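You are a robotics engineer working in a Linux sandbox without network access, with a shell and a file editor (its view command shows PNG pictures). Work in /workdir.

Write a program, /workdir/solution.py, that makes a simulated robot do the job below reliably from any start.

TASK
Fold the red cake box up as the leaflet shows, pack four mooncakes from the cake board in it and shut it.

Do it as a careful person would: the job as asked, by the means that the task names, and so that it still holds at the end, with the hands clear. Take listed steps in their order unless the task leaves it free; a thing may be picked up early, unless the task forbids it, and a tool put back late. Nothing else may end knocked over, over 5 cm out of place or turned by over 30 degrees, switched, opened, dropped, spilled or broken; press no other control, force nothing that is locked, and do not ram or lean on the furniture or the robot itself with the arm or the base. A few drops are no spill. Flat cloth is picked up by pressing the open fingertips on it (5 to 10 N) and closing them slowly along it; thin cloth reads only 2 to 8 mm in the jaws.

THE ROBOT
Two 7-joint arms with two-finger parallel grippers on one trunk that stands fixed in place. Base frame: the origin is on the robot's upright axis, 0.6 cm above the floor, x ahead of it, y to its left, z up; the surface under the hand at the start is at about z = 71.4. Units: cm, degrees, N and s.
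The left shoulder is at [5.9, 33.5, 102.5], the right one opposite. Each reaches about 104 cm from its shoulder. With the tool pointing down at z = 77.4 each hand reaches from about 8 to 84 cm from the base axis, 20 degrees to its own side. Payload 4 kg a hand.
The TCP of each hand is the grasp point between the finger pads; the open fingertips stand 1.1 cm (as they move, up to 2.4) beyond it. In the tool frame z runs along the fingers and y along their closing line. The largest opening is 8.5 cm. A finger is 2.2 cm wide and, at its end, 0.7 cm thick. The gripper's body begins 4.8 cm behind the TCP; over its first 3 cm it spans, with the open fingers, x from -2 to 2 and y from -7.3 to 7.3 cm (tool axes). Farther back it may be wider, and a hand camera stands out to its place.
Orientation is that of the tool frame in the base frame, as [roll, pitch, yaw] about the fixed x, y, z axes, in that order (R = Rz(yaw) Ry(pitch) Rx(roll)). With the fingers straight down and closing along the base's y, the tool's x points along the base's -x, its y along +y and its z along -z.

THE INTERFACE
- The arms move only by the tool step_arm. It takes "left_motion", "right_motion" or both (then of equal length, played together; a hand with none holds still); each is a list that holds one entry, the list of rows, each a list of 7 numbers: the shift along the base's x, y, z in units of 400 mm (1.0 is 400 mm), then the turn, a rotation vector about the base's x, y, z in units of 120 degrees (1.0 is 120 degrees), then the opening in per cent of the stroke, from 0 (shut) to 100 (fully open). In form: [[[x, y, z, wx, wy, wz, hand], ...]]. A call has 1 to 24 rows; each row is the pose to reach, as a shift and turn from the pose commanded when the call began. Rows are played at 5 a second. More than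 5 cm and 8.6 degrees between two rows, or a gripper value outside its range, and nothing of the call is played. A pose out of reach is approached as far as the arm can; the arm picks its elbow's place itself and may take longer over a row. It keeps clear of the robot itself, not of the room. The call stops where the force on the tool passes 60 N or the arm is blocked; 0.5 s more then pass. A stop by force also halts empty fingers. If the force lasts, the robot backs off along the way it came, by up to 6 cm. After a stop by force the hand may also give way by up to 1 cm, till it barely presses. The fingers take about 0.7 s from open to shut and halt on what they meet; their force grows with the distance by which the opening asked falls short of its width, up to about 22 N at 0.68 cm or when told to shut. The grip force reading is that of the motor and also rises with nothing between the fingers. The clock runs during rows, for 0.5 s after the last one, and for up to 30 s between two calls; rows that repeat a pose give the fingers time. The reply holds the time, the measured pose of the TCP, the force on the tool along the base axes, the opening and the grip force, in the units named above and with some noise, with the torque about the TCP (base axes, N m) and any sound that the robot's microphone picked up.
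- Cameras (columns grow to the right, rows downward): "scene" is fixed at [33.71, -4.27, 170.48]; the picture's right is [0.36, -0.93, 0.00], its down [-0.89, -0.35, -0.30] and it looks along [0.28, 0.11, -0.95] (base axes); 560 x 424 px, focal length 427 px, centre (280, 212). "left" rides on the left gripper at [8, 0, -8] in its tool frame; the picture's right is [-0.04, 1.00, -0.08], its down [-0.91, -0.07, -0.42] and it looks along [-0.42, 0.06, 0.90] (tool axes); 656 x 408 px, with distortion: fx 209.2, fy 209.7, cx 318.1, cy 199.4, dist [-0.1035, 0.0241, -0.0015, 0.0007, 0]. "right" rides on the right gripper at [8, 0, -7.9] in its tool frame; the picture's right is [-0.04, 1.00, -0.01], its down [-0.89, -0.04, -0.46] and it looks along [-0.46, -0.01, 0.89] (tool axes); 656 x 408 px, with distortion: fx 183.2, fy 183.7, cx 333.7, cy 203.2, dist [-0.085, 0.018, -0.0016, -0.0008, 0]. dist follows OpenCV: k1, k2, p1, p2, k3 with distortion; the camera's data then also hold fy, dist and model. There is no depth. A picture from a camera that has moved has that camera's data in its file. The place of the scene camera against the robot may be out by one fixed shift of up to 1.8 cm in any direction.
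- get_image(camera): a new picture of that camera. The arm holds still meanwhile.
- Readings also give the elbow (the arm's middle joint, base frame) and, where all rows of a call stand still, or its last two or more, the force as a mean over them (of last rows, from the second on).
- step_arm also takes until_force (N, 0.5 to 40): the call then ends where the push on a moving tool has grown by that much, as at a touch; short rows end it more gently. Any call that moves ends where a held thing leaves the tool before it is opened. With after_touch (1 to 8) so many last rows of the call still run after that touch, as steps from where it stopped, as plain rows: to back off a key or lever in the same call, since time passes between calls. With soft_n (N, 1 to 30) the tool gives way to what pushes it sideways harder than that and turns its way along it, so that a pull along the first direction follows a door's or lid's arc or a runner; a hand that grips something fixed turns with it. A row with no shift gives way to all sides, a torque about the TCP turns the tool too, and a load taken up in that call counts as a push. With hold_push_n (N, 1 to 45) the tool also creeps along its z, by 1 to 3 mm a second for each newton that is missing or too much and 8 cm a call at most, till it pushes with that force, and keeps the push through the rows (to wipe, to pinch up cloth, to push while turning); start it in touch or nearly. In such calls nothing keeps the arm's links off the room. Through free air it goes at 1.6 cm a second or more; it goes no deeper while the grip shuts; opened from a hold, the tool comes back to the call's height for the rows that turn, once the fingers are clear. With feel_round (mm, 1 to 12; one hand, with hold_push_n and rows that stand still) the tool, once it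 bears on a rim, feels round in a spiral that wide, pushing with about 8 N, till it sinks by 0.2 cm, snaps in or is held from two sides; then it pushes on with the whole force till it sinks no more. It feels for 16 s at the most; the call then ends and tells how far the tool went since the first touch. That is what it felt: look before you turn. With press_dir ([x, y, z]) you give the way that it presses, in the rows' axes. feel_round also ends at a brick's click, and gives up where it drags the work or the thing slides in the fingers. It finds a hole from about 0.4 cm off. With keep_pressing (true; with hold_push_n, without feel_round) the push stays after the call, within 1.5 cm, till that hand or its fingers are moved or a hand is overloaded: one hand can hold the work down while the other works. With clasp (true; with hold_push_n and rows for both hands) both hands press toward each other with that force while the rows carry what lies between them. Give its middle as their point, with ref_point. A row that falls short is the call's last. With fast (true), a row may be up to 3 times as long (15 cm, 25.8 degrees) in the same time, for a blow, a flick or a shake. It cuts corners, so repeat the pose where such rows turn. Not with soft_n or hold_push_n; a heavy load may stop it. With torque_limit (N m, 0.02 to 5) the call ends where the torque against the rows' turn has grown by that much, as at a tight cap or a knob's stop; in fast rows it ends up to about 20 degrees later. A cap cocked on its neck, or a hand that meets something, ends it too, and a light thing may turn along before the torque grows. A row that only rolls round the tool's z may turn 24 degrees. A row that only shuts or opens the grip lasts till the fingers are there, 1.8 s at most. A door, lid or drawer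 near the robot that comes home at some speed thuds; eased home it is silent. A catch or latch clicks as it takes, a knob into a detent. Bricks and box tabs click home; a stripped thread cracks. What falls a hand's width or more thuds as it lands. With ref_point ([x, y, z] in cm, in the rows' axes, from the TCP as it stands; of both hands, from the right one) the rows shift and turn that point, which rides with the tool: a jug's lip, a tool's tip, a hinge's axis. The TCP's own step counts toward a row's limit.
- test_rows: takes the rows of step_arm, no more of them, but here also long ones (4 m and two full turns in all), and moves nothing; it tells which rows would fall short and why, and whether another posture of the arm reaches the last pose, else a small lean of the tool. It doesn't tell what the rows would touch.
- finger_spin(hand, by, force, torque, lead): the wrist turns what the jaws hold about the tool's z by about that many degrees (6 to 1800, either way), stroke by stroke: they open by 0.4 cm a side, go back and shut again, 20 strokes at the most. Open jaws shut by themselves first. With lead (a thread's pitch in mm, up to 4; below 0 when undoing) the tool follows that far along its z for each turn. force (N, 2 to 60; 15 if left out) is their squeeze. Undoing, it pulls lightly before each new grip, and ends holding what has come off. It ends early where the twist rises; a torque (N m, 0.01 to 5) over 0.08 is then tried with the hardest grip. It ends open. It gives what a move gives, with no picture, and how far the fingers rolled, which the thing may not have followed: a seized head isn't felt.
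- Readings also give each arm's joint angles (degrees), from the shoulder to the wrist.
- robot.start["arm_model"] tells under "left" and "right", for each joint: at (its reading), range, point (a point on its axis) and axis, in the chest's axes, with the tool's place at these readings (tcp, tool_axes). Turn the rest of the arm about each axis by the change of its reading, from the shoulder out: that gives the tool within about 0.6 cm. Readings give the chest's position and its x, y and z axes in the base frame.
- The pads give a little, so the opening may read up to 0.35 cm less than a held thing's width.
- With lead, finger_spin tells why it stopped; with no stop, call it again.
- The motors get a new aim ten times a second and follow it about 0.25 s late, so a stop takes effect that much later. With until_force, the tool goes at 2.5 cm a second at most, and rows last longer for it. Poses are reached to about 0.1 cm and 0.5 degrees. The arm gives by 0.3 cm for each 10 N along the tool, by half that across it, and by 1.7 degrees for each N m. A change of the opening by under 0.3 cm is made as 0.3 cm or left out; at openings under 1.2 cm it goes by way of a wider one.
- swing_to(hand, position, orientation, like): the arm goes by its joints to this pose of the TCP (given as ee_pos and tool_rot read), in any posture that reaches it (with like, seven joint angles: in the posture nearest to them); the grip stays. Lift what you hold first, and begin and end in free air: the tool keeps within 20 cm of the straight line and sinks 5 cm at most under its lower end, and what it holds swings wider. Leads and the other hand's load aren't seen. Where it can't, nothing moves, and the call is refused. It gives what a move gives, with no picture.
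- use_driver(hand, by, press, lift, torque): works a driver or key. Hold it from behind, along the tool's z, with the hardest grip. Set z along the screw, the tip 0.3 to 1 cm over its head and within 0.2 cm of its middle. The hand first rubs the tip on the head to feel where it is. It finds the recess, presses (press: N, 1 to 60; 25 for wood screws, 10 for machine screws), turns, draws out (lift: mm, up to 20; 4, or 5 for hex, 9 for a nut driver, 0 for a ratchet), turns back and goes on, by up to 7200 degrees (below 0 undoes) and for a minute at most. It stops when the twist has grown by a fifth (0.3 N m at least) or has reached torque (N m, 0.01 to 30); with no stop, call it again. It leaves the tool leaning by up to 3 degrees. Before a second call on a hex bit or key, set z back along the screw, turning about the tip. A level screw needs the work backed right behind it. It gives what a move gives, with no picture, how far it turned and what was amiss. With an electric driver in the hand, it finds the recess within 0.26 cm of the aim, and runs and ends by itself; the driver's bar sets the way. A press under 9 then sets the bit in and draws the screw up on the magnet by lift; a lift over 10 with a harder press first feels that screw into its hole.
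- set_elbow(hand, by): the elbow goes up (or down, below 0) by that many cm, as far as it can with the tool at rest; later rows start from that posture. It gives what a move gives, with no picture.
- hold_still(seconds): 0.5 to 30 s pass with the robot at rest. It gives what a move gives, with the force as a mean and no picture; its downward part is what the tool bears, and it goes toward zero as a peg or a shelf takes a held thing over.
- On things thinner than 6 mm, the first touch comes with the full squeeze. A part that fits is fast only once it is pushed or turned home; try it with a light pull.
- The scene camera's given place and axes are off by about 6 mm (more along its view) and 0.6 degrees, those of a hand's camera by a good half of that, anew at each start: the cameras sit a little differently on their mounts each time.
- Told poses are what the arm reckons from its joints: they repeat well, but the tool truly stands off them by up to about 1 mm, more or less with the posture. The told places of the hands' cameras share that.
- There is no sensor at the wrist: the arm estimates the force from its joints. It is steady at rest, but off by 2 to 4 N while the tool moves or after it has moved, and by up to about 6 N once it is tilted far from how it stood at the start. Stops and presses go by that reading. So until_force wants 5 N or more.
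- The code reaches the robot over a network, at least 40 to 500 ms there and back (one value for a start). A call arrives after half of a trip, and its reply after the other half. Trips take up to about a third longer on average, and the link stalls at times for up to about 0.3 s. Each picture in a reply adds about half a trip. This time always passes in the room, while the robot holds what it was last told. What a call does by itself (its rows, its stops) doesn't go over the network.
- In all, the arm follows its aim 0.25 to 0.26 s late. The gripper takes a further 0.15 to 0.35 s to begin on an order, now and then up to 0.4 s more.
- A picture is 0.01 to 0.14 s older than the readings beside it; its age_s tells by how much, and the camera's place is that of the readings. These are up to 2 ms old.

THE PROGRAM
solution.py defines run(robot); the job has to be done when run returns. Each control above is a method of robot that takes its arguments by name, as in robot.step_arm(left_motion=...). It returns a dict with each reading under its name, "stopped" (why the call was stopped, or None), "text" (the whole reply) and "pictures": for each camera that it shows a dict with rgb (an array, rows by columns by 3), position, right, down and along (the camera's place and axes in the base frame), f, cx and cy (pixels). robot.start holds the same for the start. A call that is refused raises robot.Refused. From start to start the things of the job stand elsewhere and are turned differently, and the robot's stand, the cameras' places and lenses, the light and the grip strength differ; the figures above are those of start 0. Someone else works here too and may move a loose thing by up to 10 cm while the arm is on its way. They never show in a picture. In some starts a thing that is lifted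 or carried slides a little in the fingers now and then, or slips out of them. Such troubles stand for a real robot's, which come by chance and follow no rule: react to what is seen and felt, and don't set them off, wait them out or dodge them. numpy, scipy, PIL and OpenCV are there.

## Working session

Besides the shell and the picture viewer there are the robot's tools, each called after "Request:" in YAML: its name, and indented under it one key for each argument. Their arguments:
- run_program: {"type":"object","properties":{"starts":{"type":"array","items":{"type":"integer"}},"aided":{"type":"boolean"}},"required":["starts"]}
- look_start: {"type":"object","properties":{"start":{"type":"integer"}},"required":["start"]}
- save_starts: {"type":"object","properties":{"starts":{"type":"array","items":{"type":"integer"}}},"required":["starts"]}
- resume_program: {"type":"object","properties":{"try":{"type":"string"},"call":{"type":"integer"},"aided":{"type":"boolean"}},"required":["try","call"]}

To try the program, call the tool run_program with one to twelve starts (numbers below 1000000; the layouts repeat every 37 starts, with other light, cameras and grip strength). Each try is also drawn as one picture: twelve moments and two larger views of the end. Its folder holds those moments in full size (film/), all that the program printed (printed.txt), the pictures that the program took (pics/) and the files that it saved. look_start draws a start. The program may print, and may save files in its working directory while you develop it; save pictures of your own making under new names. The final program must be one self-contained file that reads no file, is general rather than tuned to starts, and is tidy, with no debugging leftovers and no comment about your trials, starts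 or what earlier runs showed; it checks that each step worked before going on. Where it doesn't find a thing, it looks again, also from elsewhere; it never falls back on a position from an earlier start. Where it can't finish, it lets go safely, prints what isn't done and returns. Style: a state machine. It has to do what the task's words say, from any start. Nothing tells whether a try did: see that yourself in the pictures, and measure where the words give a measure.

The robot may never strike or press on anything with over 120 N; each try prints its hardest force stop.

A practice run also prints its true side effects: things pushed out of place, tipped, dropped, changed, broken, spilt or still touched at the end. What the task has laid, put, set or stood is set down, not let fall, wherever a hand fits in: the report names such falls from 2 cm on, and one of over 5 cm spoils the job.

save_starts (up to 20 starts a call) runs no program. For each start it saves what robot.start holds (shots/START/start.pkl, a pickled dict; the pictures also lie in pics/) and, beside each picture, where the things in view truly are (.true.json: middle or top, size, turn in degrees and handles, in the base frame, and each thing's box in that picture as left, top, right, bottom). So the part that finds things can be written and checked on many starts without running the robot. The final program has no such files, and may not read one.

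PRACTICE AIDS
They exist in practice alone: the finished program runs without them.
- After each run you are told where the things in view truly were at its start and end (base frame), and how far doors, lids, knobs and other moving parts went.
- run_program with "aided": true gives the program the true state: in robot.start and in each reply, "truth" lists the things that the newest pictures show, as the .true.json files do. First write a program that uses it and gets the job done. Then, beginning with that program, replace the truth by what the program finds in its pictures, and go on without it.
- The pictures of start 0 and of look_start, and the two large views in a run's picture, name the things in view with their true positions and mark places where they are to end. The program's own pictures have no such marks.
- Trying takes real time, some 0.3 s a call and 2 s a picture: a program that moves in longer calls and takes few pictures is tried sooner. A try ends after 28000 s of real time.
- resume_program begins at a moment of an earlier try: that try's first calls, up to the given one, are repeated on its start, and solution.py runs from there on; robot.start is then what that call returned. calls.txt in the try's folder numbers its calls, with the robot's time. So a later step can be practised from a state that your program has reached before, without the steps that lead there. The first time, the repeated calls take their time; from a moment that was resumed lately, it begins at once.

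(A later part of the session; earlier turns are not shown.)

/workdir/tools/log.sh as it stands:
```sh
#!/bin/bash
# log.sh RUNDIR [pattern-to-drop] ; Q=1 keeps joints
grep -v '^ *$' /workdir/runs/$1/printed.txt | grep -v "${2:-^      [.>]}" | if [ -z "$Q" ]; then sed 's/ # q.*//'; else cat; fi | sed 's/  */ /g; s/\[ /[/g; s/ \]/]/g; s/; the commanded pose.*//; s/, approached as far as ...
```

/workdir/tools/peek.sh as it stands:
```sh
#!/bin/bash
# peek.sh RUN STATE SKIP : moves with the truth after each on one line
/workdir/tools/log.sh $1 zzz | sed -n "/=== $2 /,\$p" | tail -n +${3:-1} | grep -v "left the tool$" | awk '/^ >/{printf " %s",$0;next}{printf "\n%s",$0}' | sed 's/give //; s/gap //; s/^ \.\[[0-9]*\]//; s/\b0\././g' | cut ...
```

```bash
cd /workdir; for r in $(ls -d runs/06[34]_*); do echo "## $r"; tools/peek.sh $(basename $r) 12 1 | grep -A40 -m1 " 3\.6 " | head -26 | sed 's/^ r \[[^ ]* //'; done
```

```text
## runs/063_start12
-16.2 10.7] [-.03 -.04 -.02] 3.6 .1
-16.3 5.7] [-.04 -.09 .01] 3.6 .1  > [.1 -.4 -.2] 
-12.7 6.5] [-.02 -.03 .03] 3.6 .1  > [.1 -.4 -.2] fr=58 in=44
-10.3 7.4] [-.01 -.07 .01] 3.6 .1  > [.1 -.4 -.2] fr=73
-8.8 7.6] [-.08 -.06 .01] 3.6 .2  > [.1 -.4 -.2] fr=78 in=50 ri=10
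-7.7 7.] [-.01 -.1 -.01] 3.6 .1  > [.1 -.4 -.2] fr=83 in=56
-6.9 6.3] [-.05 .04 .38] 3.6 .8  > [.1 -.4 -.2] fr=88 in=60 ri=14
-7.1 5.3] [-.22 -.35 .62] 3.77 6.3  > [.1 -.2 -.1] fr=92 RFE=114 ri=24
-7. 4.4] [-.36 -.3 .72] 3.54 7.5  > [.1 .2 .5] in=62 RFE=112 ri=43
-6.8 3.7] [-.36 .24 .62] 2.58 2.1  > [.2 .2 .5] fr=90 LS=87 RFE=91 ri=72
-7.1 3.3] [-.37 .23 .57] 2.65 45.2  > [.2 .2 .5] fr=88 in=52 LS=90 ri=95
-7.4 3.1] [-.19 .22 .17] 2.65 10.9  > [.3 . .5] in=67 ri=93
-7.4 3.4] [-.08 .3 .1] 2.65 11.4  > [.3 -.2 .5] 
-7.4 3.4] [-.08 .55 .33] 2.65 58.0  > [.3 -.2 .3] 
-7.5 2.9] [-.11 .5 .4] 2.65 58.9  > [.4 -.2 .1] in=64 ri=95
-6.8 2.9] [-.09 .97 1.1] 2.65 58.0  > [.4 -.2 .5] in=53 ri=88
-6.8 3.] [-.07 .04 .19] 3.16 .0  > [.4 -.3 .3] fr=86 ri=84
-6.6 2.] [-.23 .17 .72] 3.26 4.5  > [.4 -.3 .3] fr=88 in=48 RS=90 ri=96
-6.6 2.] [-.24 .49 .69] 3.26 51.7  > [.4 -.3 .3] 
-6.7 2.] [-.21 .69 .43] 3.26 50.8  > [.5 -.4 .1] in=50 ri=94
-7.2 2.3] [-.05 .63 .25] 3.26 51.5  > [.5 -.4 -.2] in=59 ri=89
-7.2 2.3] [-.04 .57 .14] 3.26 51.6  > [.5 -.4 -.2] in=62 ri=86
RuntimeError: <run_path>.Setback: the inner wall jams
## runs/064_start11
-16.2 10.7] [.16 .03 .05] 3.6 .0
-16.1 5.8] [.12 .07 .1] 3.6 .1  > [. .1 -.1] 
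-12.7 6.6] [.22 -.02 .09] 3.6 .1  > [. .1 -.1] fr=69
-10.2 7.4] [.18 .02 .06] 3.56 .0  > [. .1 -.1] fr=84 in=20 ri=5
-8.7 7.6] [.1 -.04 -.01] 3.6 .0  > [. .1 -.1] fr=90 in=24 ri=7
-7.7 7.] [.1 -.06 -.02] 3.6 .0  > [. .1 -.1] in=33 ri=13
-6.9 6.1] [.1 .03 .19] 3.6 .1  > [. .1 -.1] in=42 ri=23
-6.6 4.9] [.11 .11 .24] 3.6 .5  > [. .1 -.1] in=45 LFE=92 RFE=92 ri=39
-6.6 3.9] [.06 .14 .27] 3.32 .4  > [-. .3 .1] in=52 LFE=98 RFE=101 ri=52
-6.9 3.2] [.04 .11 .09] 2.65 1.3  > [. .4 .2] fr=88 in=55 LFE=91 LS=88 RFE=91 ri=77
-7.1 2.8] [-.01 .15 .09] 1.96 2.8  > [. .4 .2] in=65 RS=89 ri=89
-7.4 3.] [.04 .19 -.01] 2.44 1.7  > [. .3 -.1] in=62 LS=90 ri=94
-7.4 3.3] [.12 .25 .05] 2.52 5.9  > [.1 .2 .1] in=66
-7.7 3.6] [.1 .29 .51] 1.81 10.6  > [. .2 -.1] in=102 ri=71
-7.9 2.4] [.04 .09 -.12] 1.83 4.6  > [. .2 -.3] fr=90 in=105
-7.8 2.1] [-.02 .03 .31] .97 6.8  > [. .2 -.3] in=103 ri=78
 l [-1.4 1.1 .7] [-.03 -.08 -.21] .0 34.7  > [-.2 . .1] 
 l [-1.4 1.2 11.8] [.02 -.01 -.16] .0 34.8
 l [-4.6 -7.7 5.9] [.05 -.04 -.14] .0 34.7  > [-.2 .1 -.1] in=101 ri=80
 [316] !! heard: click, click
 l [-4.6 -7.3 4.9] [.07 -.12 .72] .0 34.5  > [-.1 .1 -.3] in=91 ri=90
 l [-4.6 -7.3 4.9] [.07 -.11 1.68] .0 34.0  > [-.1 .1 -.3] 
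 l [-4.6 -7.3 4.9] [.08 -.1 1.68] .0 34.6  > [-.1 .1 -.3] 
-7.9 2.] [-.01 -.12 -.1] 2.93 .1  > [-. .1 -.5] in=89
-8. 14.] [.02 -.14 -.07] 2.93 .0
 l [-4.7 -7.2 5.4] [.03 -. -.19] .0 34.3  > [-.1 .2 -.5] 
```

```bash
cd /workdir && ls runs/063_start12/pics/*.png | tail -16 | xargs -n1 basename | tr '\n' ' '; python3 - <<'E'
import cv2,glob,numpy as np
F=sorted(glob.glob('/workdir/runs/063_start12/pics/*right.png'))
ims=[cv2.resize(cv2.imread(F[i])[90:330,210:470],None,fx=1.9,fy=1.9,interpolation=cv2.INTER_CUBIC) for i in (-12,-9,-4)]
cv2.imwrite('/workdir/v/a.png',np.clip(np.hstack(ims)*1.5,0,255))
E
```

```text
256_right.png 258_right.png 261_right.png 264_right.png 266_right.png 269_right.png 271_right.png 273_right.png 275_right.png 278_right.png 281_right.png 283_right.png 285_right.png 287_right.png 289_right.png 291_right.png [ WARN:0@0.148] global loadsave.cpp:1063 imwrite_ Unsupported depth image for selected encoder is fallbacked to CV_8U.
```

View /workdir/v/a.png

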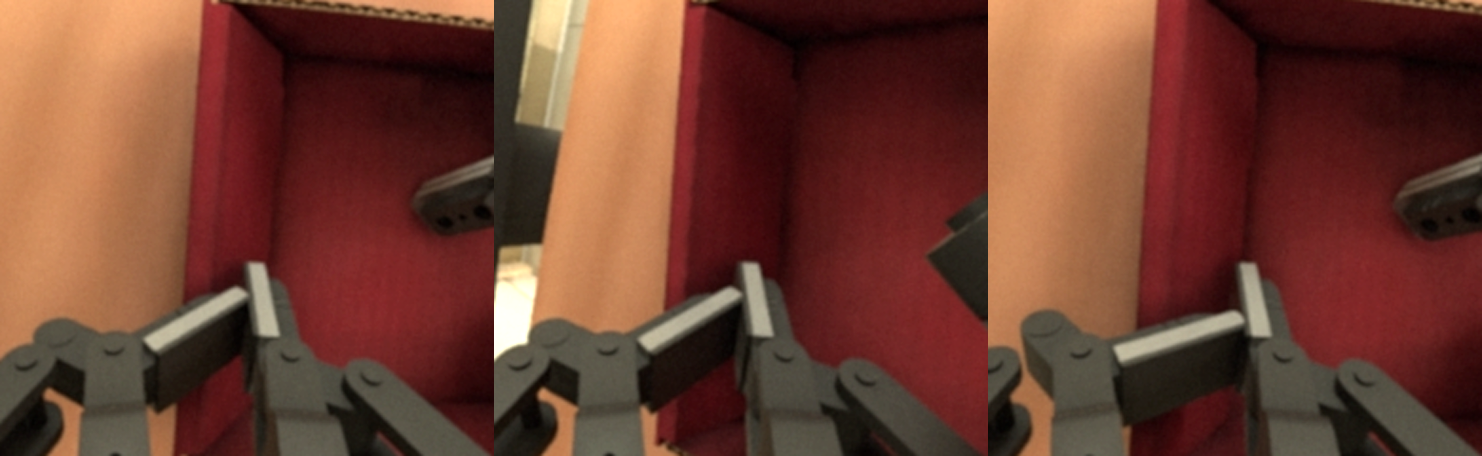

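```bash
cd /workdir && wc -l src/*.py && grep -n "def roll_inner_wall" -A 110 src/p5_job.py
```

```text
  171 src/p0_base.py
  191 src/p1_vision.py
   57 src/p1_x_cakes.py
  118 src/p2_table.py
  206 src/p3_arms.py
  409 src/p5_job.py
  153 src/p6_lid.py
  137 src/p7_pack.py
   51 src/p8_run.py
  106 src/p9_dev.py
 1599 total
365:    def roll_inner_wall(self):
366-        """Draw the inner wall over the ears, pinch it upright and press on it till its tabs click."""
367-        arms = self.arms
368-        self.in_work = {'front': range(40, 91, 10), 'rim': (3, 30, 87), 'inner': (45, 70, 93)}
369-        box = self.hold_for_front()
370-
371-        def astride(y, z, lean=-20, squeeze=0):
372-            """The inner fingertip at y, z and the outer finger against the front wall or its top."""
373-            point = box.point(2.3, y, z + 0.3)
374-            slant = leaning(leaning(upright(-box.ex), box.ex, 22), box.ey, lean)
375-            rotation = arms.in_reach(RIGHT, point, slant, box.ex)
376-            _, inward, up = rotation[:, 1] @ box.axes
377-            span = 3.6 if z > 4.5 else (y + 8.3) / inward if up > 0 else (y + 8.3) * inward + (z - 4.5) * up
378-            return Pose(point - rotation[:, 1] * span / 2, rotation, span - squeeze)
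379-
380-        def pinch(*places):
381-            for place in places:
382-                arms.move(RIGHT, astride(*place), step=0.3, dwell=2)
383-
384-        def on_rim(z, y=-7.7, x=-4.7):
385-            return Pose(box.point(x, y, z), leaning(upright(box.ey), -box.ex, 42))
386-
387-        arms.travel(RIGHT, astride(-14.5, 14).shifted(12 * box.ex), astride(-14.5, 11))
388-        arms.move(RIGHT, astride(-14.5, 6), step=1.5)
389-        over_the_top = ((-11, 6.8), (-8.5, 7.7), (-7, 7.9), (-5.9, 7.3), (-5.2, 6.2), (-5, 5))
390-        for p in over_the_top: arms.move(RIGHT, astride(*p), step=1)
391-        pinch((-5.2, 3.9), (-5.7, 3, -10), (-6.3, 2.4, 0), (-6.5, 2.3, 18), (-6.6, 2.2, 36, 0.3),
392-              (-7, 2, 36, 0.7), (-7.1, 1.9, 18, 0.3), (-7.35, 1.5, 0))
393-        if arms.opening(RIGHT) > 1.5 or box['front'] > 80:
394-            # The tabs have run aground short of their slots: take the wall lower down and lift it.
395-            pinch((-5.3, 2.5, 0), (-5.3, 1, 0), (-6, 1, 0), (-6.6, 1.3, 0), (-7.35, 1.7, 0), (-7.35, 1.9, 0, 0.9))
396-        require(0.6 < arms.opening(RIGHT) < 1.7, 'the inner wall jams')
397-        self.lift_off(LEFT)
398-        arms.travel(LEFT, on_rim(11, x=-7), on_rim(6), step=2)
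399-        for _ in range(3):
400-            arms.move(LEFT, on_rim(arms.measured(LEFT).tip[2] - box['z'] - 1.7, -7.2), step=0.4, dwell=3)
401-        arms.move(RIGHT, astride(-7.35, 1.8, 0, -2), dwell=4)
402-        arms.move(RIGHT, *(arms.aim[RIGHT].shifted(x * box.ex + z * Z) for x, z in ((3, 7), (12, 12))), step=3)
403-        self.lift_off(LEFT)
404-        box = self.inspect(LOCKED)
405-        require(arms.clicks and box['front'] > 80, 'the inner wall has not locked')
406-        self.box = box.changed(LOCKED)
407-        self.loose -= set(LOCKED)
408-
409-
```

```bash
cd /workdir && cat src/p0_base.py src/p3_arms.py
```

```text
"""Fold the red cake box as its leaflet shows, pack four mooncakes in it and shut it.

The job is a state machine (class Job). Each state looks, acts and looks again; it names the
next state only when the pictures show that its step has worked. The box is followed by fitting
a hinged model of its panels to its red outline in the hand cameras' pictures.

Units are cm, degrees and N. The box frame has its origin on the table under the middle of the
box's floor, with x to the right, y toward the lid and z up.
"""
import collections
import itertools
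import re
from functools import partial
from operator import itemgetter

import cv2
import numpy as np
from scipy import ndimage, optimize, sparse
from scipy.sparse import csgraph
from scipy.spatial.transform import Rotation

X, Y, Z = np.eye(3)
LEFT, RIGHT = 'left', 'right'
OTHER = {LEFT: RIGHT, RIGHT: LEFT}
SIGN = {LEFT: -1, RIGHT: 1}
first = itemgetter(0)


class Setback(Exception):
    """A step did not work; it may be tried again."""


def require(condition, complaint):
    if not condition:
        raise Setback(complaint)


# ---------------------------------------------------------------------------------- geometry

def vec(*values):
    return np.array(values, float)


def unit(v):
    return v / np.linalg.norm(v, axis=-1, keepdims=True)


def polar(angle):
    return vec(np.cos(np.radians(angle)), np.sin(np.radians(angle)))


def turn(axis, angle):
    return Rotation.from_rotvec(unit(axis) * np.radians(angle)).as_matrix()


def wrap(angle):
    return (angle + 180) % 360 - 180


def placed(points, poses):
    """Points (n, 2) of the box frame on the table (m, n, 2), for poses (m, 3) of x, y, yaw."""
    poses = np.atleast_2d(poses)
    cos, sin = polar(poses[:, 2])[:, :, None]
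    x, y = np.asarray(points, float).T[:2]
    return np.stack([poses[:, :1] + cos * x - sin * y, poses[:, 1:2] + sin * x + cos * y], -1)


def lattice(*axes):
    return np.stack(np.meshgrid(*axes, indexing='ij'), -1).astype(float)


def along_outline(corners, spacing):
    """Evenly spaced points on a polygon's edges, with the direction of the edge at each."""
    corners = np.asarray(corners, float)
    points, directions = [], []
    for a, b in zip(corners, np.roll(corners, -1, 0)):
        count = max(1, round(np.linalg.norm(b - a) / spacing))
        points += [a + (b - a) * (i + 0.5) / count for i in range(count)]
        directions += [unit(b - a)] * count
    return np.array(points), np.array(directions)


# ----------------------------------------------------------------------------- the box model

CARD = 0.3
WALL = 4.3
SIDE_X, END_Y, EAR_Y, WING_X = 7.65, 8.15, 7.83, 7.22
LID = 15.3


def cut_pattern():
    """The panels as they lie flat: name -> (parent, point on hinge, hinge axis, corners)."""
    def both_sides(*half):
        return [*half, *[(-x, y) for x, y in reversed(half)]]

    lid_y = END_Y + WALL
    flap_y = lid_y + LID
    panels = {
        'floor': (None, (0, 0), X, both_sides((SIDE_X, -END_Y), (SIDE_X, END_Y))),
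        'front': ('floor', (0, -END_Y), -X, both_sides((7.75, -12.47), (7.75, -END_Y))),
        'rim': ('front', (0, -12.47), -X, both_sides((7.75, -13.16), (7.75, -12.47))),
        'inner': ('rim', (0, -13.16), -X, both_sides(
            (2.4, -17.1), (2.6, -17.4), (5.9, -17.4), (6.1, -17.1), (7.1, -17.1), (7.4, -13.16))),
        'back': ('floor', (0, END_Y), X, both_sides((7.75, END_Y), (7.75, lid_y))),
        'lid': ('back', (0, lid_y), X, both_sides((7.3, lid_y), (7.3, flap_y))),
        'flap': ('lid', (0, flap_y), X, both_sides((6.7, flap_y), (5.6, 31.2))),
    }
    for side, s in SIGN.items():
        def part(parent, hinge, axis, *corners):
            return parent, (s * hinge[0], hinge[1]), axis, [(s * x, y) for x, y in corners]

        wall = side + ' side'
        panels[wall] = part('floor', (SIDE_X, 0), -s * Y,
                            (SIDE_X, -EAR_Y), (12, -EAR_Y), (12, EAR_Y), (SIDE_X, EAR_Y))
        panels[side + ' front ear'] = part(wall, (0, -EAR_Y), -X, (8, -EAR_Y), (11.8, -EAR_Y),
                                           (11.8, -12.2), (10.9, -13.25), (8, -13.25))
        panels[side + ' back ear'] = part(wall, (0, EAR_Y), X, (8, EAR_Y), (11.8, EAR_Y),
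                                          (11.8, 11.7), (10.9, 12.75), (8, 12.75))
        panels[side + ' wing'] = part('lid', (WING_X, 0), -s * Y, (WING_X, 13.1), (9.4, 14.6),
                                      (10.65, 17), (10.65, 25.7), (WING_X, 27.1))
    return panels


PANELS = cut_pattern()
RIMS = {name: along_outline(panel[3], 0.8) for name, panel in PANELS.items()}


class Box:
    """Where the box stands (x, y, z of the table, yaw) and how far each crease is folded."""

    def __init__(self, **state):
        self.state = {**dict.fromkeys(PANELS, 0.0), **state}
        self.pose = vec(self['x'], self['y'], self['yaw'])
        self.origin = vec(self['x'], self['y'], self['z'])
        self.axes = turn(Z, self['yaw'])
        self.ex, self.ey = self.axes.T[:2]

    def __getitem__(self, key):
        return self.state[key]

    def changed(self, changes):
        return Box(**{**self.state, **dict(changes)})

    def moved_to(self, pose):
        return self.changed(zip(('x', 'y', 'yaw'), pose))

    def point(self, x, y, z):
        return self.origin + self.axes @ (x, y, z)

    def panel_frames(self):
        """For each panel the rotation and shift that take it from the flat pattern to its place."""
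        frames = {None: (self.axes, self.point(0, 0, CARD / 2))}
        folds = Rotation.from_rotvec([p[2] * np.radians(self[n]) for n, p in PANELS.items()])
        for (name, (parent, hinge, _, _)), fold in zip(PANELS.items(), folds.as_matrix()):
            rotation, shift = frames[parent]
            pivot = vec(*hinge, 0)
            frames[name] = rotation @ fold, shift + rotation @ (pivot - fold @ pivot)
        return frames

    def rims(self, eye):
        """Points round that face of each panel which the eye sees, and the edges' directions."""
        frames = self.panel_frames()
        points, directions = [], []
        for name, (flat, along) in RIMS.items():
            rotation, shift = frames[name]
            normal = rotation[:, 2] * np.sign(rotation[:, 2] @ (eye - shift))
            points.append(flat @ rotation.T[:2] + shift + normal * CARD / 2)
            directions.append(along @ rotation.T[:2])
        return points, directions


# ---------------------------------------------------------------------------------- the arms

NEAR, REACH = 26, 70.5  # how near to the shoulder and how far from it the wrist may come
HAND_LENGTH = 31.0      # from the wrist to the TCP
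FINGER_HALF = 1.1       # half the width of a finger
STROKE = 8.5


class Pose(collections.namedtuple('Pose', 'tip rotation gap', defaults=[0.0])):
    """A hand's pose, told by the point between its fingertips, and its opening."""

    @staticmethod
    def finger_length(gap):
        """How far the fingertips stand beyond the TCP; the fingers swing on links."""
        return np.sqrt(5.749 ** 2 - (gap / 2 - 0.55) ** 2) - 3.27

    @classmethod
    def by_corner(cls, point, rotation, side, gap=0.0):
        """The pose that has the fingertips' edge on the tool's +x or -x side at point."""
        return cls(point - side * FINGER_HALF * rotation[:, 0], rotation, gap)

    @property
    def tcp(self):
        return self.tip - self.rotation[:, 2] * self.finger_length(self.gap)

    def shifted(self, by):
        return self._replace(tip=self.tip + by)

    def opened(self, gap):
        """The same TCP with another opening."""
        return Pose(self.tcp + self.rotation[:, 2] * self.finger_length(gap), self.rotation, gap)


def upright(camera_side):
    """The tool pointing down, with its camera to that side."""
    return np.column_stack([camera_side, np.cross(-Z, camera_side), -Z])


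def leaning(rotation, toward, angle):
    return turn(np.cross(Z, toward), angle) @ rotation


def heading(angle):
    return vec(*polar(angle), 0)


def attitude(rotation):
    """A hand's rotation as its lean about x and y from pointing down, and its camera's azimuth."""
    axis = np.cross(-Z, rotation[:, 2]) + 1e-9 * X
    lean = np.degrees(np.arccos(np.clip(-rotation[2, 2], -1, 1)))
    camera_side = turn(axis, -lean) @ rotation[:, 0]
    return vec(*unit(axis)[:2] * lean, np.degrees(np.arctan2(camera_side[1], camera_side[0])))


def from_attitude(lean_x, lean_y, azimuth):
    return Rotation.from_rotvec((lean_x, lean_y, 0), degrees=True).as_matrix() @ upright(heading(azimuth))


class Slipped(Setback):
    """What was carried has left the fingers."""


class OutOfReach(Setback):
    """An arm fell short of a pose."""


class Arms:
    """Moves the hands through poses and keeps track of what each was last told."""

    MIDDLE_AZIMUTH = {LEFT: 315, RIGHT: 45}     # with the last joint in the middle of its range
    ELBOW_OUT = [-15, 30, -45, 85, 20, 75, 145]

    def __init__(self, robot):
        self.robot = robot
        self.reply = start = robot.start
        self.clicks = 0
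        self.aim = {h: Pose(None, None, min(start[h + '_finger_gap'], STROKE)) for h in OTHER}
        self.aim = {h: self.measured(h) for h in OTHER}
        self.shoulders = {h: start['chest position'] + start['arm_model'][h]['point'][1] @ vec(*start['chest axes'])
                          for h in OTHER}

    def measured(self, hand):
        rotation = Rotation.from_euler('xyz', self.reply[hand + '_tool_rot'], degrees=True).as_matrix()
        gap = self.aim[hand].gap
        return Pose(self.reply[hand + '_ee_pos'] + rotation[:, 2] * Pose.finger_length(gap), rotation, gap)

    def give(self, hand):
        """How far the hand is pushed off its aim; it gives about 1 cm for 20 N."""
        return self.measured(hand).tcp - self.aim[hand].tcp

    def opening(self, hand):
        return self.reply[hand + '_finger_gap']

    def squeeze(self, hand):
        return self.reply[hand + '_grip_force']

    def strain(self, hand, point, rotation):
        """By how much the wrist would be too far from the shoulder, or too near to it."""
        wrist = point - rotation[:, 2] * (HAND_LENGTH + Pose.finger_length(0))
        distance = np.linalg.norm(wrist - self.shoulders[hand])
        return max(distance - REACH, NEAR - distance, 0)

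    def in_reach(self, hand, point, rotation, axis=None):
        """The rotation, turned about axis by no more than the arm needs to reach the point."""
        if axis is None:
            axis = np.cross(Z, point - self.shoulders[hand])
        angles = np.radians(sorted(range(-45, 46), key=abs))
        options = Rotation.from_rotvec(np.outer(angles, unit(axis))).as_matrix() @ rotation
        return min(options, key=lambda r: self.strain(hand, point, r))

    def reaching(self, hand, point, rotation, side=0, axis=None):
        """A pose within reach that has the fingertips' middle, or an edge of them, at point."""
        return Pose.by_corner(point, self.in_reach(hand, point, rotation, axis), side)

    def rows(self, hand, poses, step=4.0, least=1):
        """Poses from the hand's aim through the given ones, at most step apart."""
        rows, last = [], self.aim[hand]
        for pose in poses:
            start = last.opened(pose.gap)
            twist = Rotation.from_matrix(pose.rotation @ start.rotation.T).as_rotvec()
            way = max(np.linalg.norm(pose.tip - start.tip) / step, np.degrees(np.linalg.norm(twist)) / 8)
            count = max(least, int(np.ceil(way - 1e-6)))
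            rows += [Pose(start.tip + (pose.tip - start.tip) * t,
                          Rotation.from_rotvec(twist * t).as_matrix() @ start.rotation, pose.gap)
                     for t in np.arange(1, count + 1) / count]
            last = pose
        return rows

    def encode(self, hand, pose):
        aim = self.aim[hand]
        twist = Rotation.from_matrix(pose.rotation @ aim.rotation.T).as_rotvec(degrees=True)
        return np.r_[(pose.tcp - aim.tcp) / 40, twist / 120, np.clip(pose.gap / STROKE, 0, 1) * 100].tolist()

    def play(self, paths, carrying=False, **options):
        """Play rows for one hand or both. With until_force, tell whether it ended at a touch."""
        while any(paths.values()):
            count = min(24, max(map(len, paths.values())))
            batch = {h: (rows + rows[-1:] * count)[:count] for h, rows in paths.items() if rows}
            self.reply = self.robot.step_arm(
                **{h + '_motion': [[self.encode(h, row) for row in rows]] for h, rows in batch.items()}, **options)
            self.clicks += self.reply['text'].count('click')
            self.aim.update({h: rows[-1] for h, rows in batch.items()})
            stop = self.reply['stopped']
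            if not stop and 'out of reach' not in self.reply['text']:
                paths = {h: rows[count:] for h, rows in paths.items()}
                continue
            row = re.search(r'row (\d+)', stop or '')
            played = int(np.clip(int(row.group(1)), 1, count)) if row else count
            self.aim.update({h: rows[played - 1] for h, rows in batch.items()})
            rest = {h: [self.aim[h], *paths.get(h, [])[played:]] for h in OTHER}
            self.aim.update({h: self.measured(h) for h in (OTHER if stop else batch)})
            if stop and 'left the tool' in stop:
                if carrying:
                    raise Slipped('it slipped out of the fingers')
                paths = {h: self.rows(h, poses) for h, poses in rest.items()}
            elif stop and 'until_force' in options:
                return True
            else:
                raise Setback(stop) if stop else OutOfReach('a pose is out of reach')
        return False

    def move(self, hand, *poses, step=4.0, dwell=0, **options):
        return self.play({hand: self.rows(hand, poses + poses[-1:] * dwell, step)}, **options)

    def move_both(self, poses, count):
        """Move both hands, each to its pose, in the same rows."""
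        self.play({hand: self.rows(hand, [pose], least=count) for hand, pose in poses.items()})

    def travel(self, hand, goal, *poses, step=4.0):
        """Move through free air, turning the wrist the way round that it can go."""
        start, middle = self.aim[hand], self.MIDDLE_AZIMUTH[hand]
        before, after = attitude(start.rotation), attitude(goal.rotation)
        by_joint = middle + SIGN[hand] * self.reply[hand + '_joint angles'][-1]
        before[2], after[2] = by_joint + wrap(before[2] - by_joint), middle + wrap(after[2] - middle)
        count = 1 + int(np.linalg.norm(after - before) / 30)
        way = [Pose(start.tip + (goal.tip - start.tip) * t, from_attitude(*before + (after - before) * t), goal.gap)
               for t in np.arange(1, count) / count]
        poses = goal, *poses
        try:
            self.move(hand, *way, *poses, step=step)
        except OutOfReach:
            self.raise_elbow(hand)
            self.move(hand, *poses, step=step)
        if np.linalg.norm(self.give(hand)) > 0.18:
            self.aim[hand] = self.measured(hand)
            self.move(hand, poses[-1], step=step)
        require(np.linalg.norm(self.give(hand)) <= 0.35, f'something is in the way of the {hand} hand')

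    def swing(self, hand, pose):
        """Go to a pose by the joints, so that the arm ends with its elbow out."""
        self.grip(hand, pose.gap)
        self.reply = self.robot.swing_to(
            hand=hand, position=pose.tcp.tolist(), like=self.ELBOW_OUT,
            orientation=Rotation.from_matrix(pose.rotation).as_euler('xyz', degrees=True).tolist())
        self.aim[hand] = self.measured(hand)

    def raise_elbow(self, hand):
        self.reply = self.robot.set_elbow(hand=hand, by=25)

    def grip(self, hand, gap, dwell=3):
        self.move(hand, self.aim[hand].opened(gap), dwell=dwell)

    def wait(self, seconds):
        self.reply = self.robot.hold_still(seconds=seconds)
```

```bash
cd /workdir && sed -n 1,365p src/p5_job.py
```

```text
# ----------------------------------------------------------------------------------- the job

TABLE_GUESS = 71.4
TRIES = 5
AGAIN, DONE = 'again', 'done'
LOCKED = {'front': 90, 'rim': 87, 'inner': 93, 'left side': 91, 'right side': 91,
          'left front ear': 90, 'right front ear': 90}


def behind_panel(radius, angle):
    """The point on the outer face of a panel, folded up by angle, at radius from its hinge."""
    return (0, CARD / 2) + radius * polar(angle) - CARD / 2 * polar(angle + 90)


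def out_of_the_way(hand, away):
    """The rotation of a hand that holds the box down and leans away from the work."""
    camera_side = max(np.cross(Z, away), np.cross(away, Z), key=lambda v: v @ heading(180 - 65 * SIGN[hand]))
    return leaning(upright(camera_side), away, 25)


class Workplace:
    """What all the states share: the arms, the cameras, the box as last seen, and common moves."""

    def __init__(self, robot):
        self.robot = robot
        self.arms = Arms(robot)
        self.mounts = {hand: np.zeros(6) for hand in OTHER}
        self.red_levels = dict.fromkeys(OTHER, 0.55)
        self.box = None
        self.table = None
        self.in_work = {}       # the creases being folded, with the angles that they may have
        self.loose = set()      # the creases that were folded and that nothing holds

    # -- looking

    def view(self, hand):
        view = View(self.robot.get_image(camera=hand)['pictures'][hand], self.mounts[hand])
        view.set_red_level(self.red_levels[hand])
        return view

    def look(self, *hands, folds=None):
        """Find the box anew. folds names creases that were just worked, with angles to try."""
        views = [self.view(hand) for hand in hands]
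        folds = folds or {}
        doubts = {**POSE_DOUBT, **dict.fromkeys(sorted(self.loose), 3), **dict.fromkeys(folds, 6)}

        def fitted(box):
            box = refine(views, search_folds(views, box, folds), doubts)[0]
            return np.mean([view.agreement(box) for view in views]), box

        quality, box = fitted(self.box)
        for good_enough, *search in ((0.85, 13, 32, 1), (0.6, 30, 180, 2)):
            if quality < good_enough:
                quality, box = max((quality, box), fitted(search_pose(views[0], self.box, *search)), key=first)
        require(quality > 0.5, 'the box does not look as it should')
        self.box = self.box.changed({name: box[name] for name in (*POSE_DOUBT, *folds)})
        return self.box

    def inspect(self, expected=()):
        """Look at the box and the creases in work from both sides, with the hands off it."""
        self.box = self.box.changed(expected)
        self.stand_by(LEFT, RIGHT)
        self.look(LEFT, RIGHT, folds=self.in_work)
        self.loose |= set(self.in_work)
        return self.box

    # -- moving

    def park(self, hand):
        y, azimuth = (-26, 180) if hand == RIGHT else (np.clip(self.box['y'] + 30, 34, 54), 200)
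        self.arms.travel(hand, Pose(vec(46, y, TABLE_GUESS + 26), upright(heading(azimuth))))

    def untangle(self):
        """Bring each arm in front of its shoulder, with its elbow out."""
        for hand in sorted(OTHER, key=lambda h: SIGN[h] * self.arms.aim[h].tip[1]):
            self.arms.swing(hand, Pose(vec(48, -SIGN[hand] * 26, TABLE_GUESS + 32), upright(-X)))

    def stand_by(self, *hands):
        """Bring hands to their waiting places, from which they see each wall at different slants."""
        for hand in hands:
            ahead = 9 * self.box.ex[0] ** 2 if hand == RIGHT else 0
            spot = self.box.origin + (ahead - 1, -SIGN[hand] * 20, 17)
            self.arms.travel(hand, self.arms.reaching(hand, spot, upright(-X)))

    def outward(self, hand):
        return SIGN[hand] * self.box.ex

    def approach(self, hand, target):
        """Bring a hand to the pose target() by the box, while the other hand watches the box."""
        for _ in range(TRIES):
            self.stand_by(OTHER[hand])
            self.arms.travel(hand, target())
            before = self.box.pose
            if np.all(abs(self.look(OTHER[hand]).pose - before) < (1.5, 1.5, 5)):
                return self.box
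        raise Setback('the box does not stay in its place')

    def hold(self, hand, spot, rotation, press, side=0):
        """Pin the box to the table: press the fingertips on a spot, aiming press cm under it."""
        def above(height):
            return self.arms.reaching(hand, self.box.point(*spot) + height * Z, self.box.axes @ slant, side)

        slant = self.box.axes.T @ rotation
        self.approach(hand, lambda: above(12 - spot[2]))
        self.arms.travel(hand, above(11 - spot[2]), above(0.7), step=1.5)
        self.arms.move(hand, above(-press), step=0.6)
        require(self.arms.give(hand)[2] > press - 0.5, 'the box is not under the fingers')
        return self.look(OTHER[hand])

    def hold_floor(self, hand, spot, away):
        return self.hold(hand, (*spot, CARD), out_of_the_way(hand, away), 1.8)

    def lift_off(self, hand):
        aim = self.arms.aim[hand]
        self.arms.move(hand, aim.shifted(2.4 * Z), step=0.8)
        clear = self.arms.reaching(hand, vec(*aim.tip[:2], self.box['z'] + 12), aim.rotation)
        self.arms.move(hand, clear._replace(gap=aim.gap), step=2)

    def let_go(self):
        """Draw both hands back along their fingers; the one that pins the box goes last."""
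        for hand in sorted(OTHER, key=lambda h: self.arms.give(h)[2]):
            for _ in range(2):
                try:
                    self.draw_back(hand)
                    break
                except OutOfReach:
                    self.arms.raise_elbow(hand)
                except Setback as trouble:
                    print(f'The {hand} hand could not draw back all the way: {trouble}')

    def draw_back(self, hand):
        arms = self.arms
        if arms.opening(hand) > 0.1:
            arms.grip(hand, np.clip(arms.opening(hand) + 0.8, 3, STROKE))
        pose = arms.measured(hand).shifted(0.5 * Z)
        back = pose.tip - 8 * pose.rotation[:, 2]
        clear = [arms.reaching(hand, point, pose.rotation)._replace(gap=pose.gap)
                 for point in (back, vec(*back[:2], max(back[2], TABLE_GUESS + 17)))]
        if pose.tip[2] < TABLE_GUESS + 24:
            arms.move(hand, pose, *clear, step=1)

    def slide_box(self, *needs):
        """Slide the box with the left hand to where the coming work can best be done."""
        arms = self.arms
        for _ in range(TRIES):
            goal = self.table.best_pose(needs, arms.shoulders)
            now, best = self.table.awkwardness([self.box.pose, goal], needs[0], arms.shoulders)
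            if now < best + 2:
                return
            self.park(RIGHT)
            self.drag(goal)
        raise Setback('the box does not follow the hand')

    def drag(self, goal):
        """Pinch a side wall and lead the box by it along a free route."""
        arms = self.arms
        x = -SIDE_X if self.box['left side'] > 60 else SIDE_X

        def over(pose, height, gap=0):
            box = self.box.moved_to(pose)
            return Pose(box.point(x, 0, height), upright(-box.ey), gap)

        self.stand_by(LEFT)
        start = self.look(LEFT).pose
        arms.travel(LEFT, over(start, 10, 3.5), over(start, 1.6, 3.5), step=2)
        arms.move(LEFT, over(start, 1.6), dwell=4)
        require(0.05 < arms.opening(LEFT) < 0.6, 'the wall is not between the fingers')
        route = self.table.route(start, goal)
        arms.move(LEFT, *(over(pose, 1.8) for pose in (start, *route)), step=1.2, dwell=1)
        arms.move(LEFT, over(goal, 1.6), over(goal, 1.6, 3.5), dwell=3)
        self.lift_off(LEFT)
        self.box = self.box.moved_to(goal)
        self.inspect()


class Survey(Workplace):
    """The states that find the blank and the table and measure how the cameras sit."""

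    LOOKOUTS = ((48, 16), (56, 28), (54, 2))

    def find_box(self):
        self.untangle()
        for x, y in self.LOOKOUTS:
            self.arms.travel(LEFT, Pose(vec(x, y, TABLE_GUESS + 30), upright(-X)))
            view = self.view(LEFT)
            box = find_blank(view, TABLE_GUESS)
            if view.agreement(box) > 0.8:
                self.box, self.red_levels[LEFT] = box, view.red_level
                return
        raise Setback('the flat box is nowhere in sight')

    def feel_table(self):
        """Take the table's height from a touch on the box's floor."""
        arms = self.arms
        spot = Pose(self.box.point(0, 0, CARD), upright(-X))
        arms.travel(LEFT, spot.shifted(10 * Z), spot.shifted(3 * Z))
        touched = arms.move(LEFT, spot.shifted(-2.5 * Z), step=0.25, until_force=8)
        tip = arms.measured(LEFT).tip
        arms.travel(LEFT, spot.shifted(20 * Z))
        require(touched, 'the table is not where it seemed')
        self.box = self.box.changed({'z': tip[2] - CARD})
        require(np.linalg.norm(self.look(LEFT).origin - tip) < 6, 'the box has been moved')

    def calibrate(self, hand, azimuths):
        """Fit the camera's mount to pictures of the flat blank, taken with the hand turned about."""
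        views = []
        for azimuth, (y, height) in zip(azimuths, ((0, 14), (7, 27), (12, 17))):
            spot = self.box.point(0, y, height)
            self.arms.travel(hand, self.arms.reaching(hand, spot, upright(heading(azimuth))))
            views.append(self.view(hand))
        self.red_levels[hand] = np.median([learn_red_level(view, self.box) for view in views])
        for view in views:
            view.set_red_level(self.red_levels[hand])
        box, mount = refine(views, self.box, POSE_DOUBT, np.zeros(6))
        if min(view.agreement(box) for view in views) < 0.8:
            self.box = find_blank(views[-1], box['z']).changed({'z': box['z']})
            raise Setback('the box has been moved')
        self.box, self.mounts[hand] = box, mount
        return views

    def map_table(self):
        self.park(RIGHT)
        views = self.calibrate(LEFT, (180, 340, 260))
        self.park(LEFT)
        views += [self.view(LEFT), *self.calibrate(RIGHT, (20, 100, 180))]
        self.table = TableMap(views, self.box)
        self.stand_by(RIGHT)


class Tray(Workplace):
    """The states that fold the tray: the leaflet's pictures 2 to 5.

    A crease springs back to about two thirds of its fold, so each is folded well past its end.
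    """

    def prise_up(self, hand, hinge, outward, width, rotation, top, pull):
        """Raise a panel that lies flat: press on its cut edge and carry that up by friction."""
        arms, holder = self.arms, OTHER[hand]
        side = -np.sign(rotation[:, 0] @ outward)

        def at(u, z):
            return arms.reaching(hand, hinge + u * outward + z * Z, rotation, side)

        def corner():
            return arms.measured(hand).tip - FINGER_HALF * outward - hinge

        arms.travel(hand, at(width + 0.8, 9), at(width + 0.8, 1), step=3)
        arms.move(hand, at(width + 0.8, -0.25), step=0.5)
        hinge = hinge + corner()[2] * Z
        arms.move(hand, at(width + 0.8, -0.1), at(width, -0.1), step=0.5)
        pinned = arms.aim[holder]
        arms.move_both({hand: at(width - 1.7, -0.1), holder: pinned.shifted(pull * outward)}, 5)
        pivot = vec(corner() @ outward - width, CARD / 2)

        def arc(angle):
            push = min(angle / 4, 4) * polar(angle + 90) - np.interp(angle, [30, 50], [21, 16]) * polar(angle)
            return at(*(pivot + width * polar(angle) - CARD / 2 * polar(angle + 90) + push * (0.08, 0.05)))

        arms.move(hand, *map(arc, range(0, top + 1, 4)), step=0.5, dwell=4)
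        arms.move_both({hand: at(width + 1, width * polar(top)[1]), holder: pinned}, 5)
        arms.move(hand, at(width + 1.2, 0.3), step=1)

    def fold_first_side(self):
        """Fold the side that is the easier to get at as the blank lies."""
        box, table, shoulders = self.box, self.table, self.arms.shoulders

        def difficulty(option):
            side, away = option
            worker, holder = box.origin + 14 * self.outward(side), box.origin + 14 * away
            stretch = [np.linalg.norm((p - shoulders[h])[:2]) - REACH for h, p in ((LEFT, worker), (RIGHT, holder))]
            wanting = [*stretch, 1 - table.depth(worker[:2]), 4 - table.room(worker[None, :2])[0]]
            return (np.maximum(wanting, 0) ** 2).sum() + (holder - worker)[1] / 2 + 12 * away @ self.outward(side)

        side, away = min(((side, turn(Z, swing) @ -self.outward(side))
                          for side in OTHER for swing in range(-40, 41, 10)), key=difficulty)
        self.fold_side(side, LEFT, away)

    def fold_second_side(self):
        side = min(OTHER, key=lambda s: self.box[s + ' side'])
        self.fold_side(side, side, -self.outward(side))

    def fold_side(self, side, hand, away):
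        arms, name = self.arms, side + ' side'
        self.in_work = {name: range(0, 91, 10), side + ' front ear': (-25, 0), side + ' back ear': (-25, 0)}
        box = self.hold_floor(OTHER[hand], (0, 0), away)
        outward = self.outward(side)
        hinge = box.origin + SIDE_X * outward

        def at(u, z, lean=0):
            return arms.reaching(hand, hinge + u * outward + z * Z, leaning(upright(-outward), outward, lean), 1)

        def arc(angle):
            return at(*behind_panel(3.6, angle), np.interp(angle, [50, 95], [0, 20]))

        if box[name] < 12:
            self.prise_up(hand, hinge, outward, 4.35, upright(-outward), 48, 0.5)
        else:
            arms.travel(hand, at(5.6, 9), at(5.6, 0.4), step=2)
        arms.move(hand, at(4, 0.3), *map(arc, np.linspace(15, 162, 24)), step=0.7)
        arms.wait(4)
        arms.move(hand, *map(arc, (125, 100, 80, 65)), at(7, 9), step=1.5)
        self.lift_off(OTHER[hand])
        require(self.inspect({name: 90})[name] > 72, f'the {name} is not up')

    def fold_ear(self, hand, end):
        arms, name, wall = self.arms, f'{hand} {end} ear', hand + ' side'
        sign = 1 if end == 'back' else -1
        self.in_work = {name: range(-30, 91, 15), wall: range(60, 91, 10)}
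        box = self.hold_floor(OTHER[hand], (0, -4 * sign), -self.outward(hand))

        def at(u, v, z):
            """The finger's middle, 1.5 cm up from its tip, u outside the wall and v beyond its end."""
            point = box.point(SIGN[hand] * (SIDE_X + u), sign * (EAR_Y + v), z)
            rotation = arms.in_reach(hand, point, upright(-box.ey), box.ex)
            return Pose(point + 1.5 * rotation[:, 2], rotation)

        def arc(angle, z=2.7):
            return at(*(3.9 * polar(90 + angle) + 1.3 * polar(angle)), z)

        arms.travel(hand, arc(-60, 8.5))
        arms.travel(hand, arc(-60), step=1.5)
        arms.move(hand, *map(arc, range(-48, 161, 8)))
        arms.wait(3)
        arms.move(hand, *map(arc, (135, 110, 90, 70, 60)), arc(60, 8.5), at(3.8, -4, 8.5))
        arms.move(hand, at(3.8, -4, 4), at(1.15, -4, 4), step=1, dwell=3)
        arms.move(hand, at(3.8, -4, 4), at(6, -4, 10), step=1.5)
        self.lift_off(OTHER[hand])
        box = self.inspect({name: 90, wall: 90})
        require(box[name] > 55 and box[wall] > 75, f'the {name} is not folded in')

    def hold_for_front(self):
        return self.hold_floor(LEFT, (-1.2, 1.6), unit(self.box.ey - self.box.ex))

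    def fold_front(self):
        """Curl the front's three creases, then push the front wall upright."""
        arms = self.arms
        self.in_work = {'front': range(0, 71, 10), 'inner': range(0, 61, 15)}
        box = self.hold_for_front()

        def at(u, z, lean=0):
            rotation = leaning(upright(-box.ey), -box.ey, lean)
            return arms.reaching(RIGHT, box.point(0, -END_Y - u, z), rotation, -1, box.ey)

        def curl(angle):
            point = (0, 0.1) + WALL * polar(angle) + 0.7 * polar(2 * angle) + 2.7 * polar(3 * angle + 12)
            return at(*point, min(20, angle * 1.5))

        def push(angle):
            return at(*(3.4 * polar(angle)), np.interp(angle, [15, 30, 55, 85], [20, 30, 25, 0]))

        arms.travel(RIGHT, at(10, 12).shifted(14 * box.ex))
        if box['front'] + box['inner'] < 15:
            self.prise_up(RIGHT, box.point(0, -12.9, 0), -box.ey, 4.2, upright(-box.ey), 56, 0.9)
        else:
            arms.travel(RIGHT, at(10, 10), at(10, 0.4), step=2)
        arms.move(RIGHT, at(8.5, 0.3), *map(curl, range(0, 41, 2)), step=0.7)
        arms.wait(2)
        arms.move(RIGHT, curl(30), curl(20), at(9, 3, 10), at(8, 0.6, 10), step=1)
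        arms.move(RIGHT, at(6, 0.7, 15), at(4.7, 0.8, 18), *map(push, range(18, 99, 8)), step=0.7)
        arms.wait(3)
        arms.move(RIGHT, at(4, 3), at(6, 5), at(6, 12), at(6, 14).shifted(14 * box.ex))
        self.lift_off(LEFT)
        require(self.inspect({'front': 45, 'rim': 3, 'inner': 45})['front'] > 33, 'the front wall is not up')

    def roll_inner_wall(self):
```

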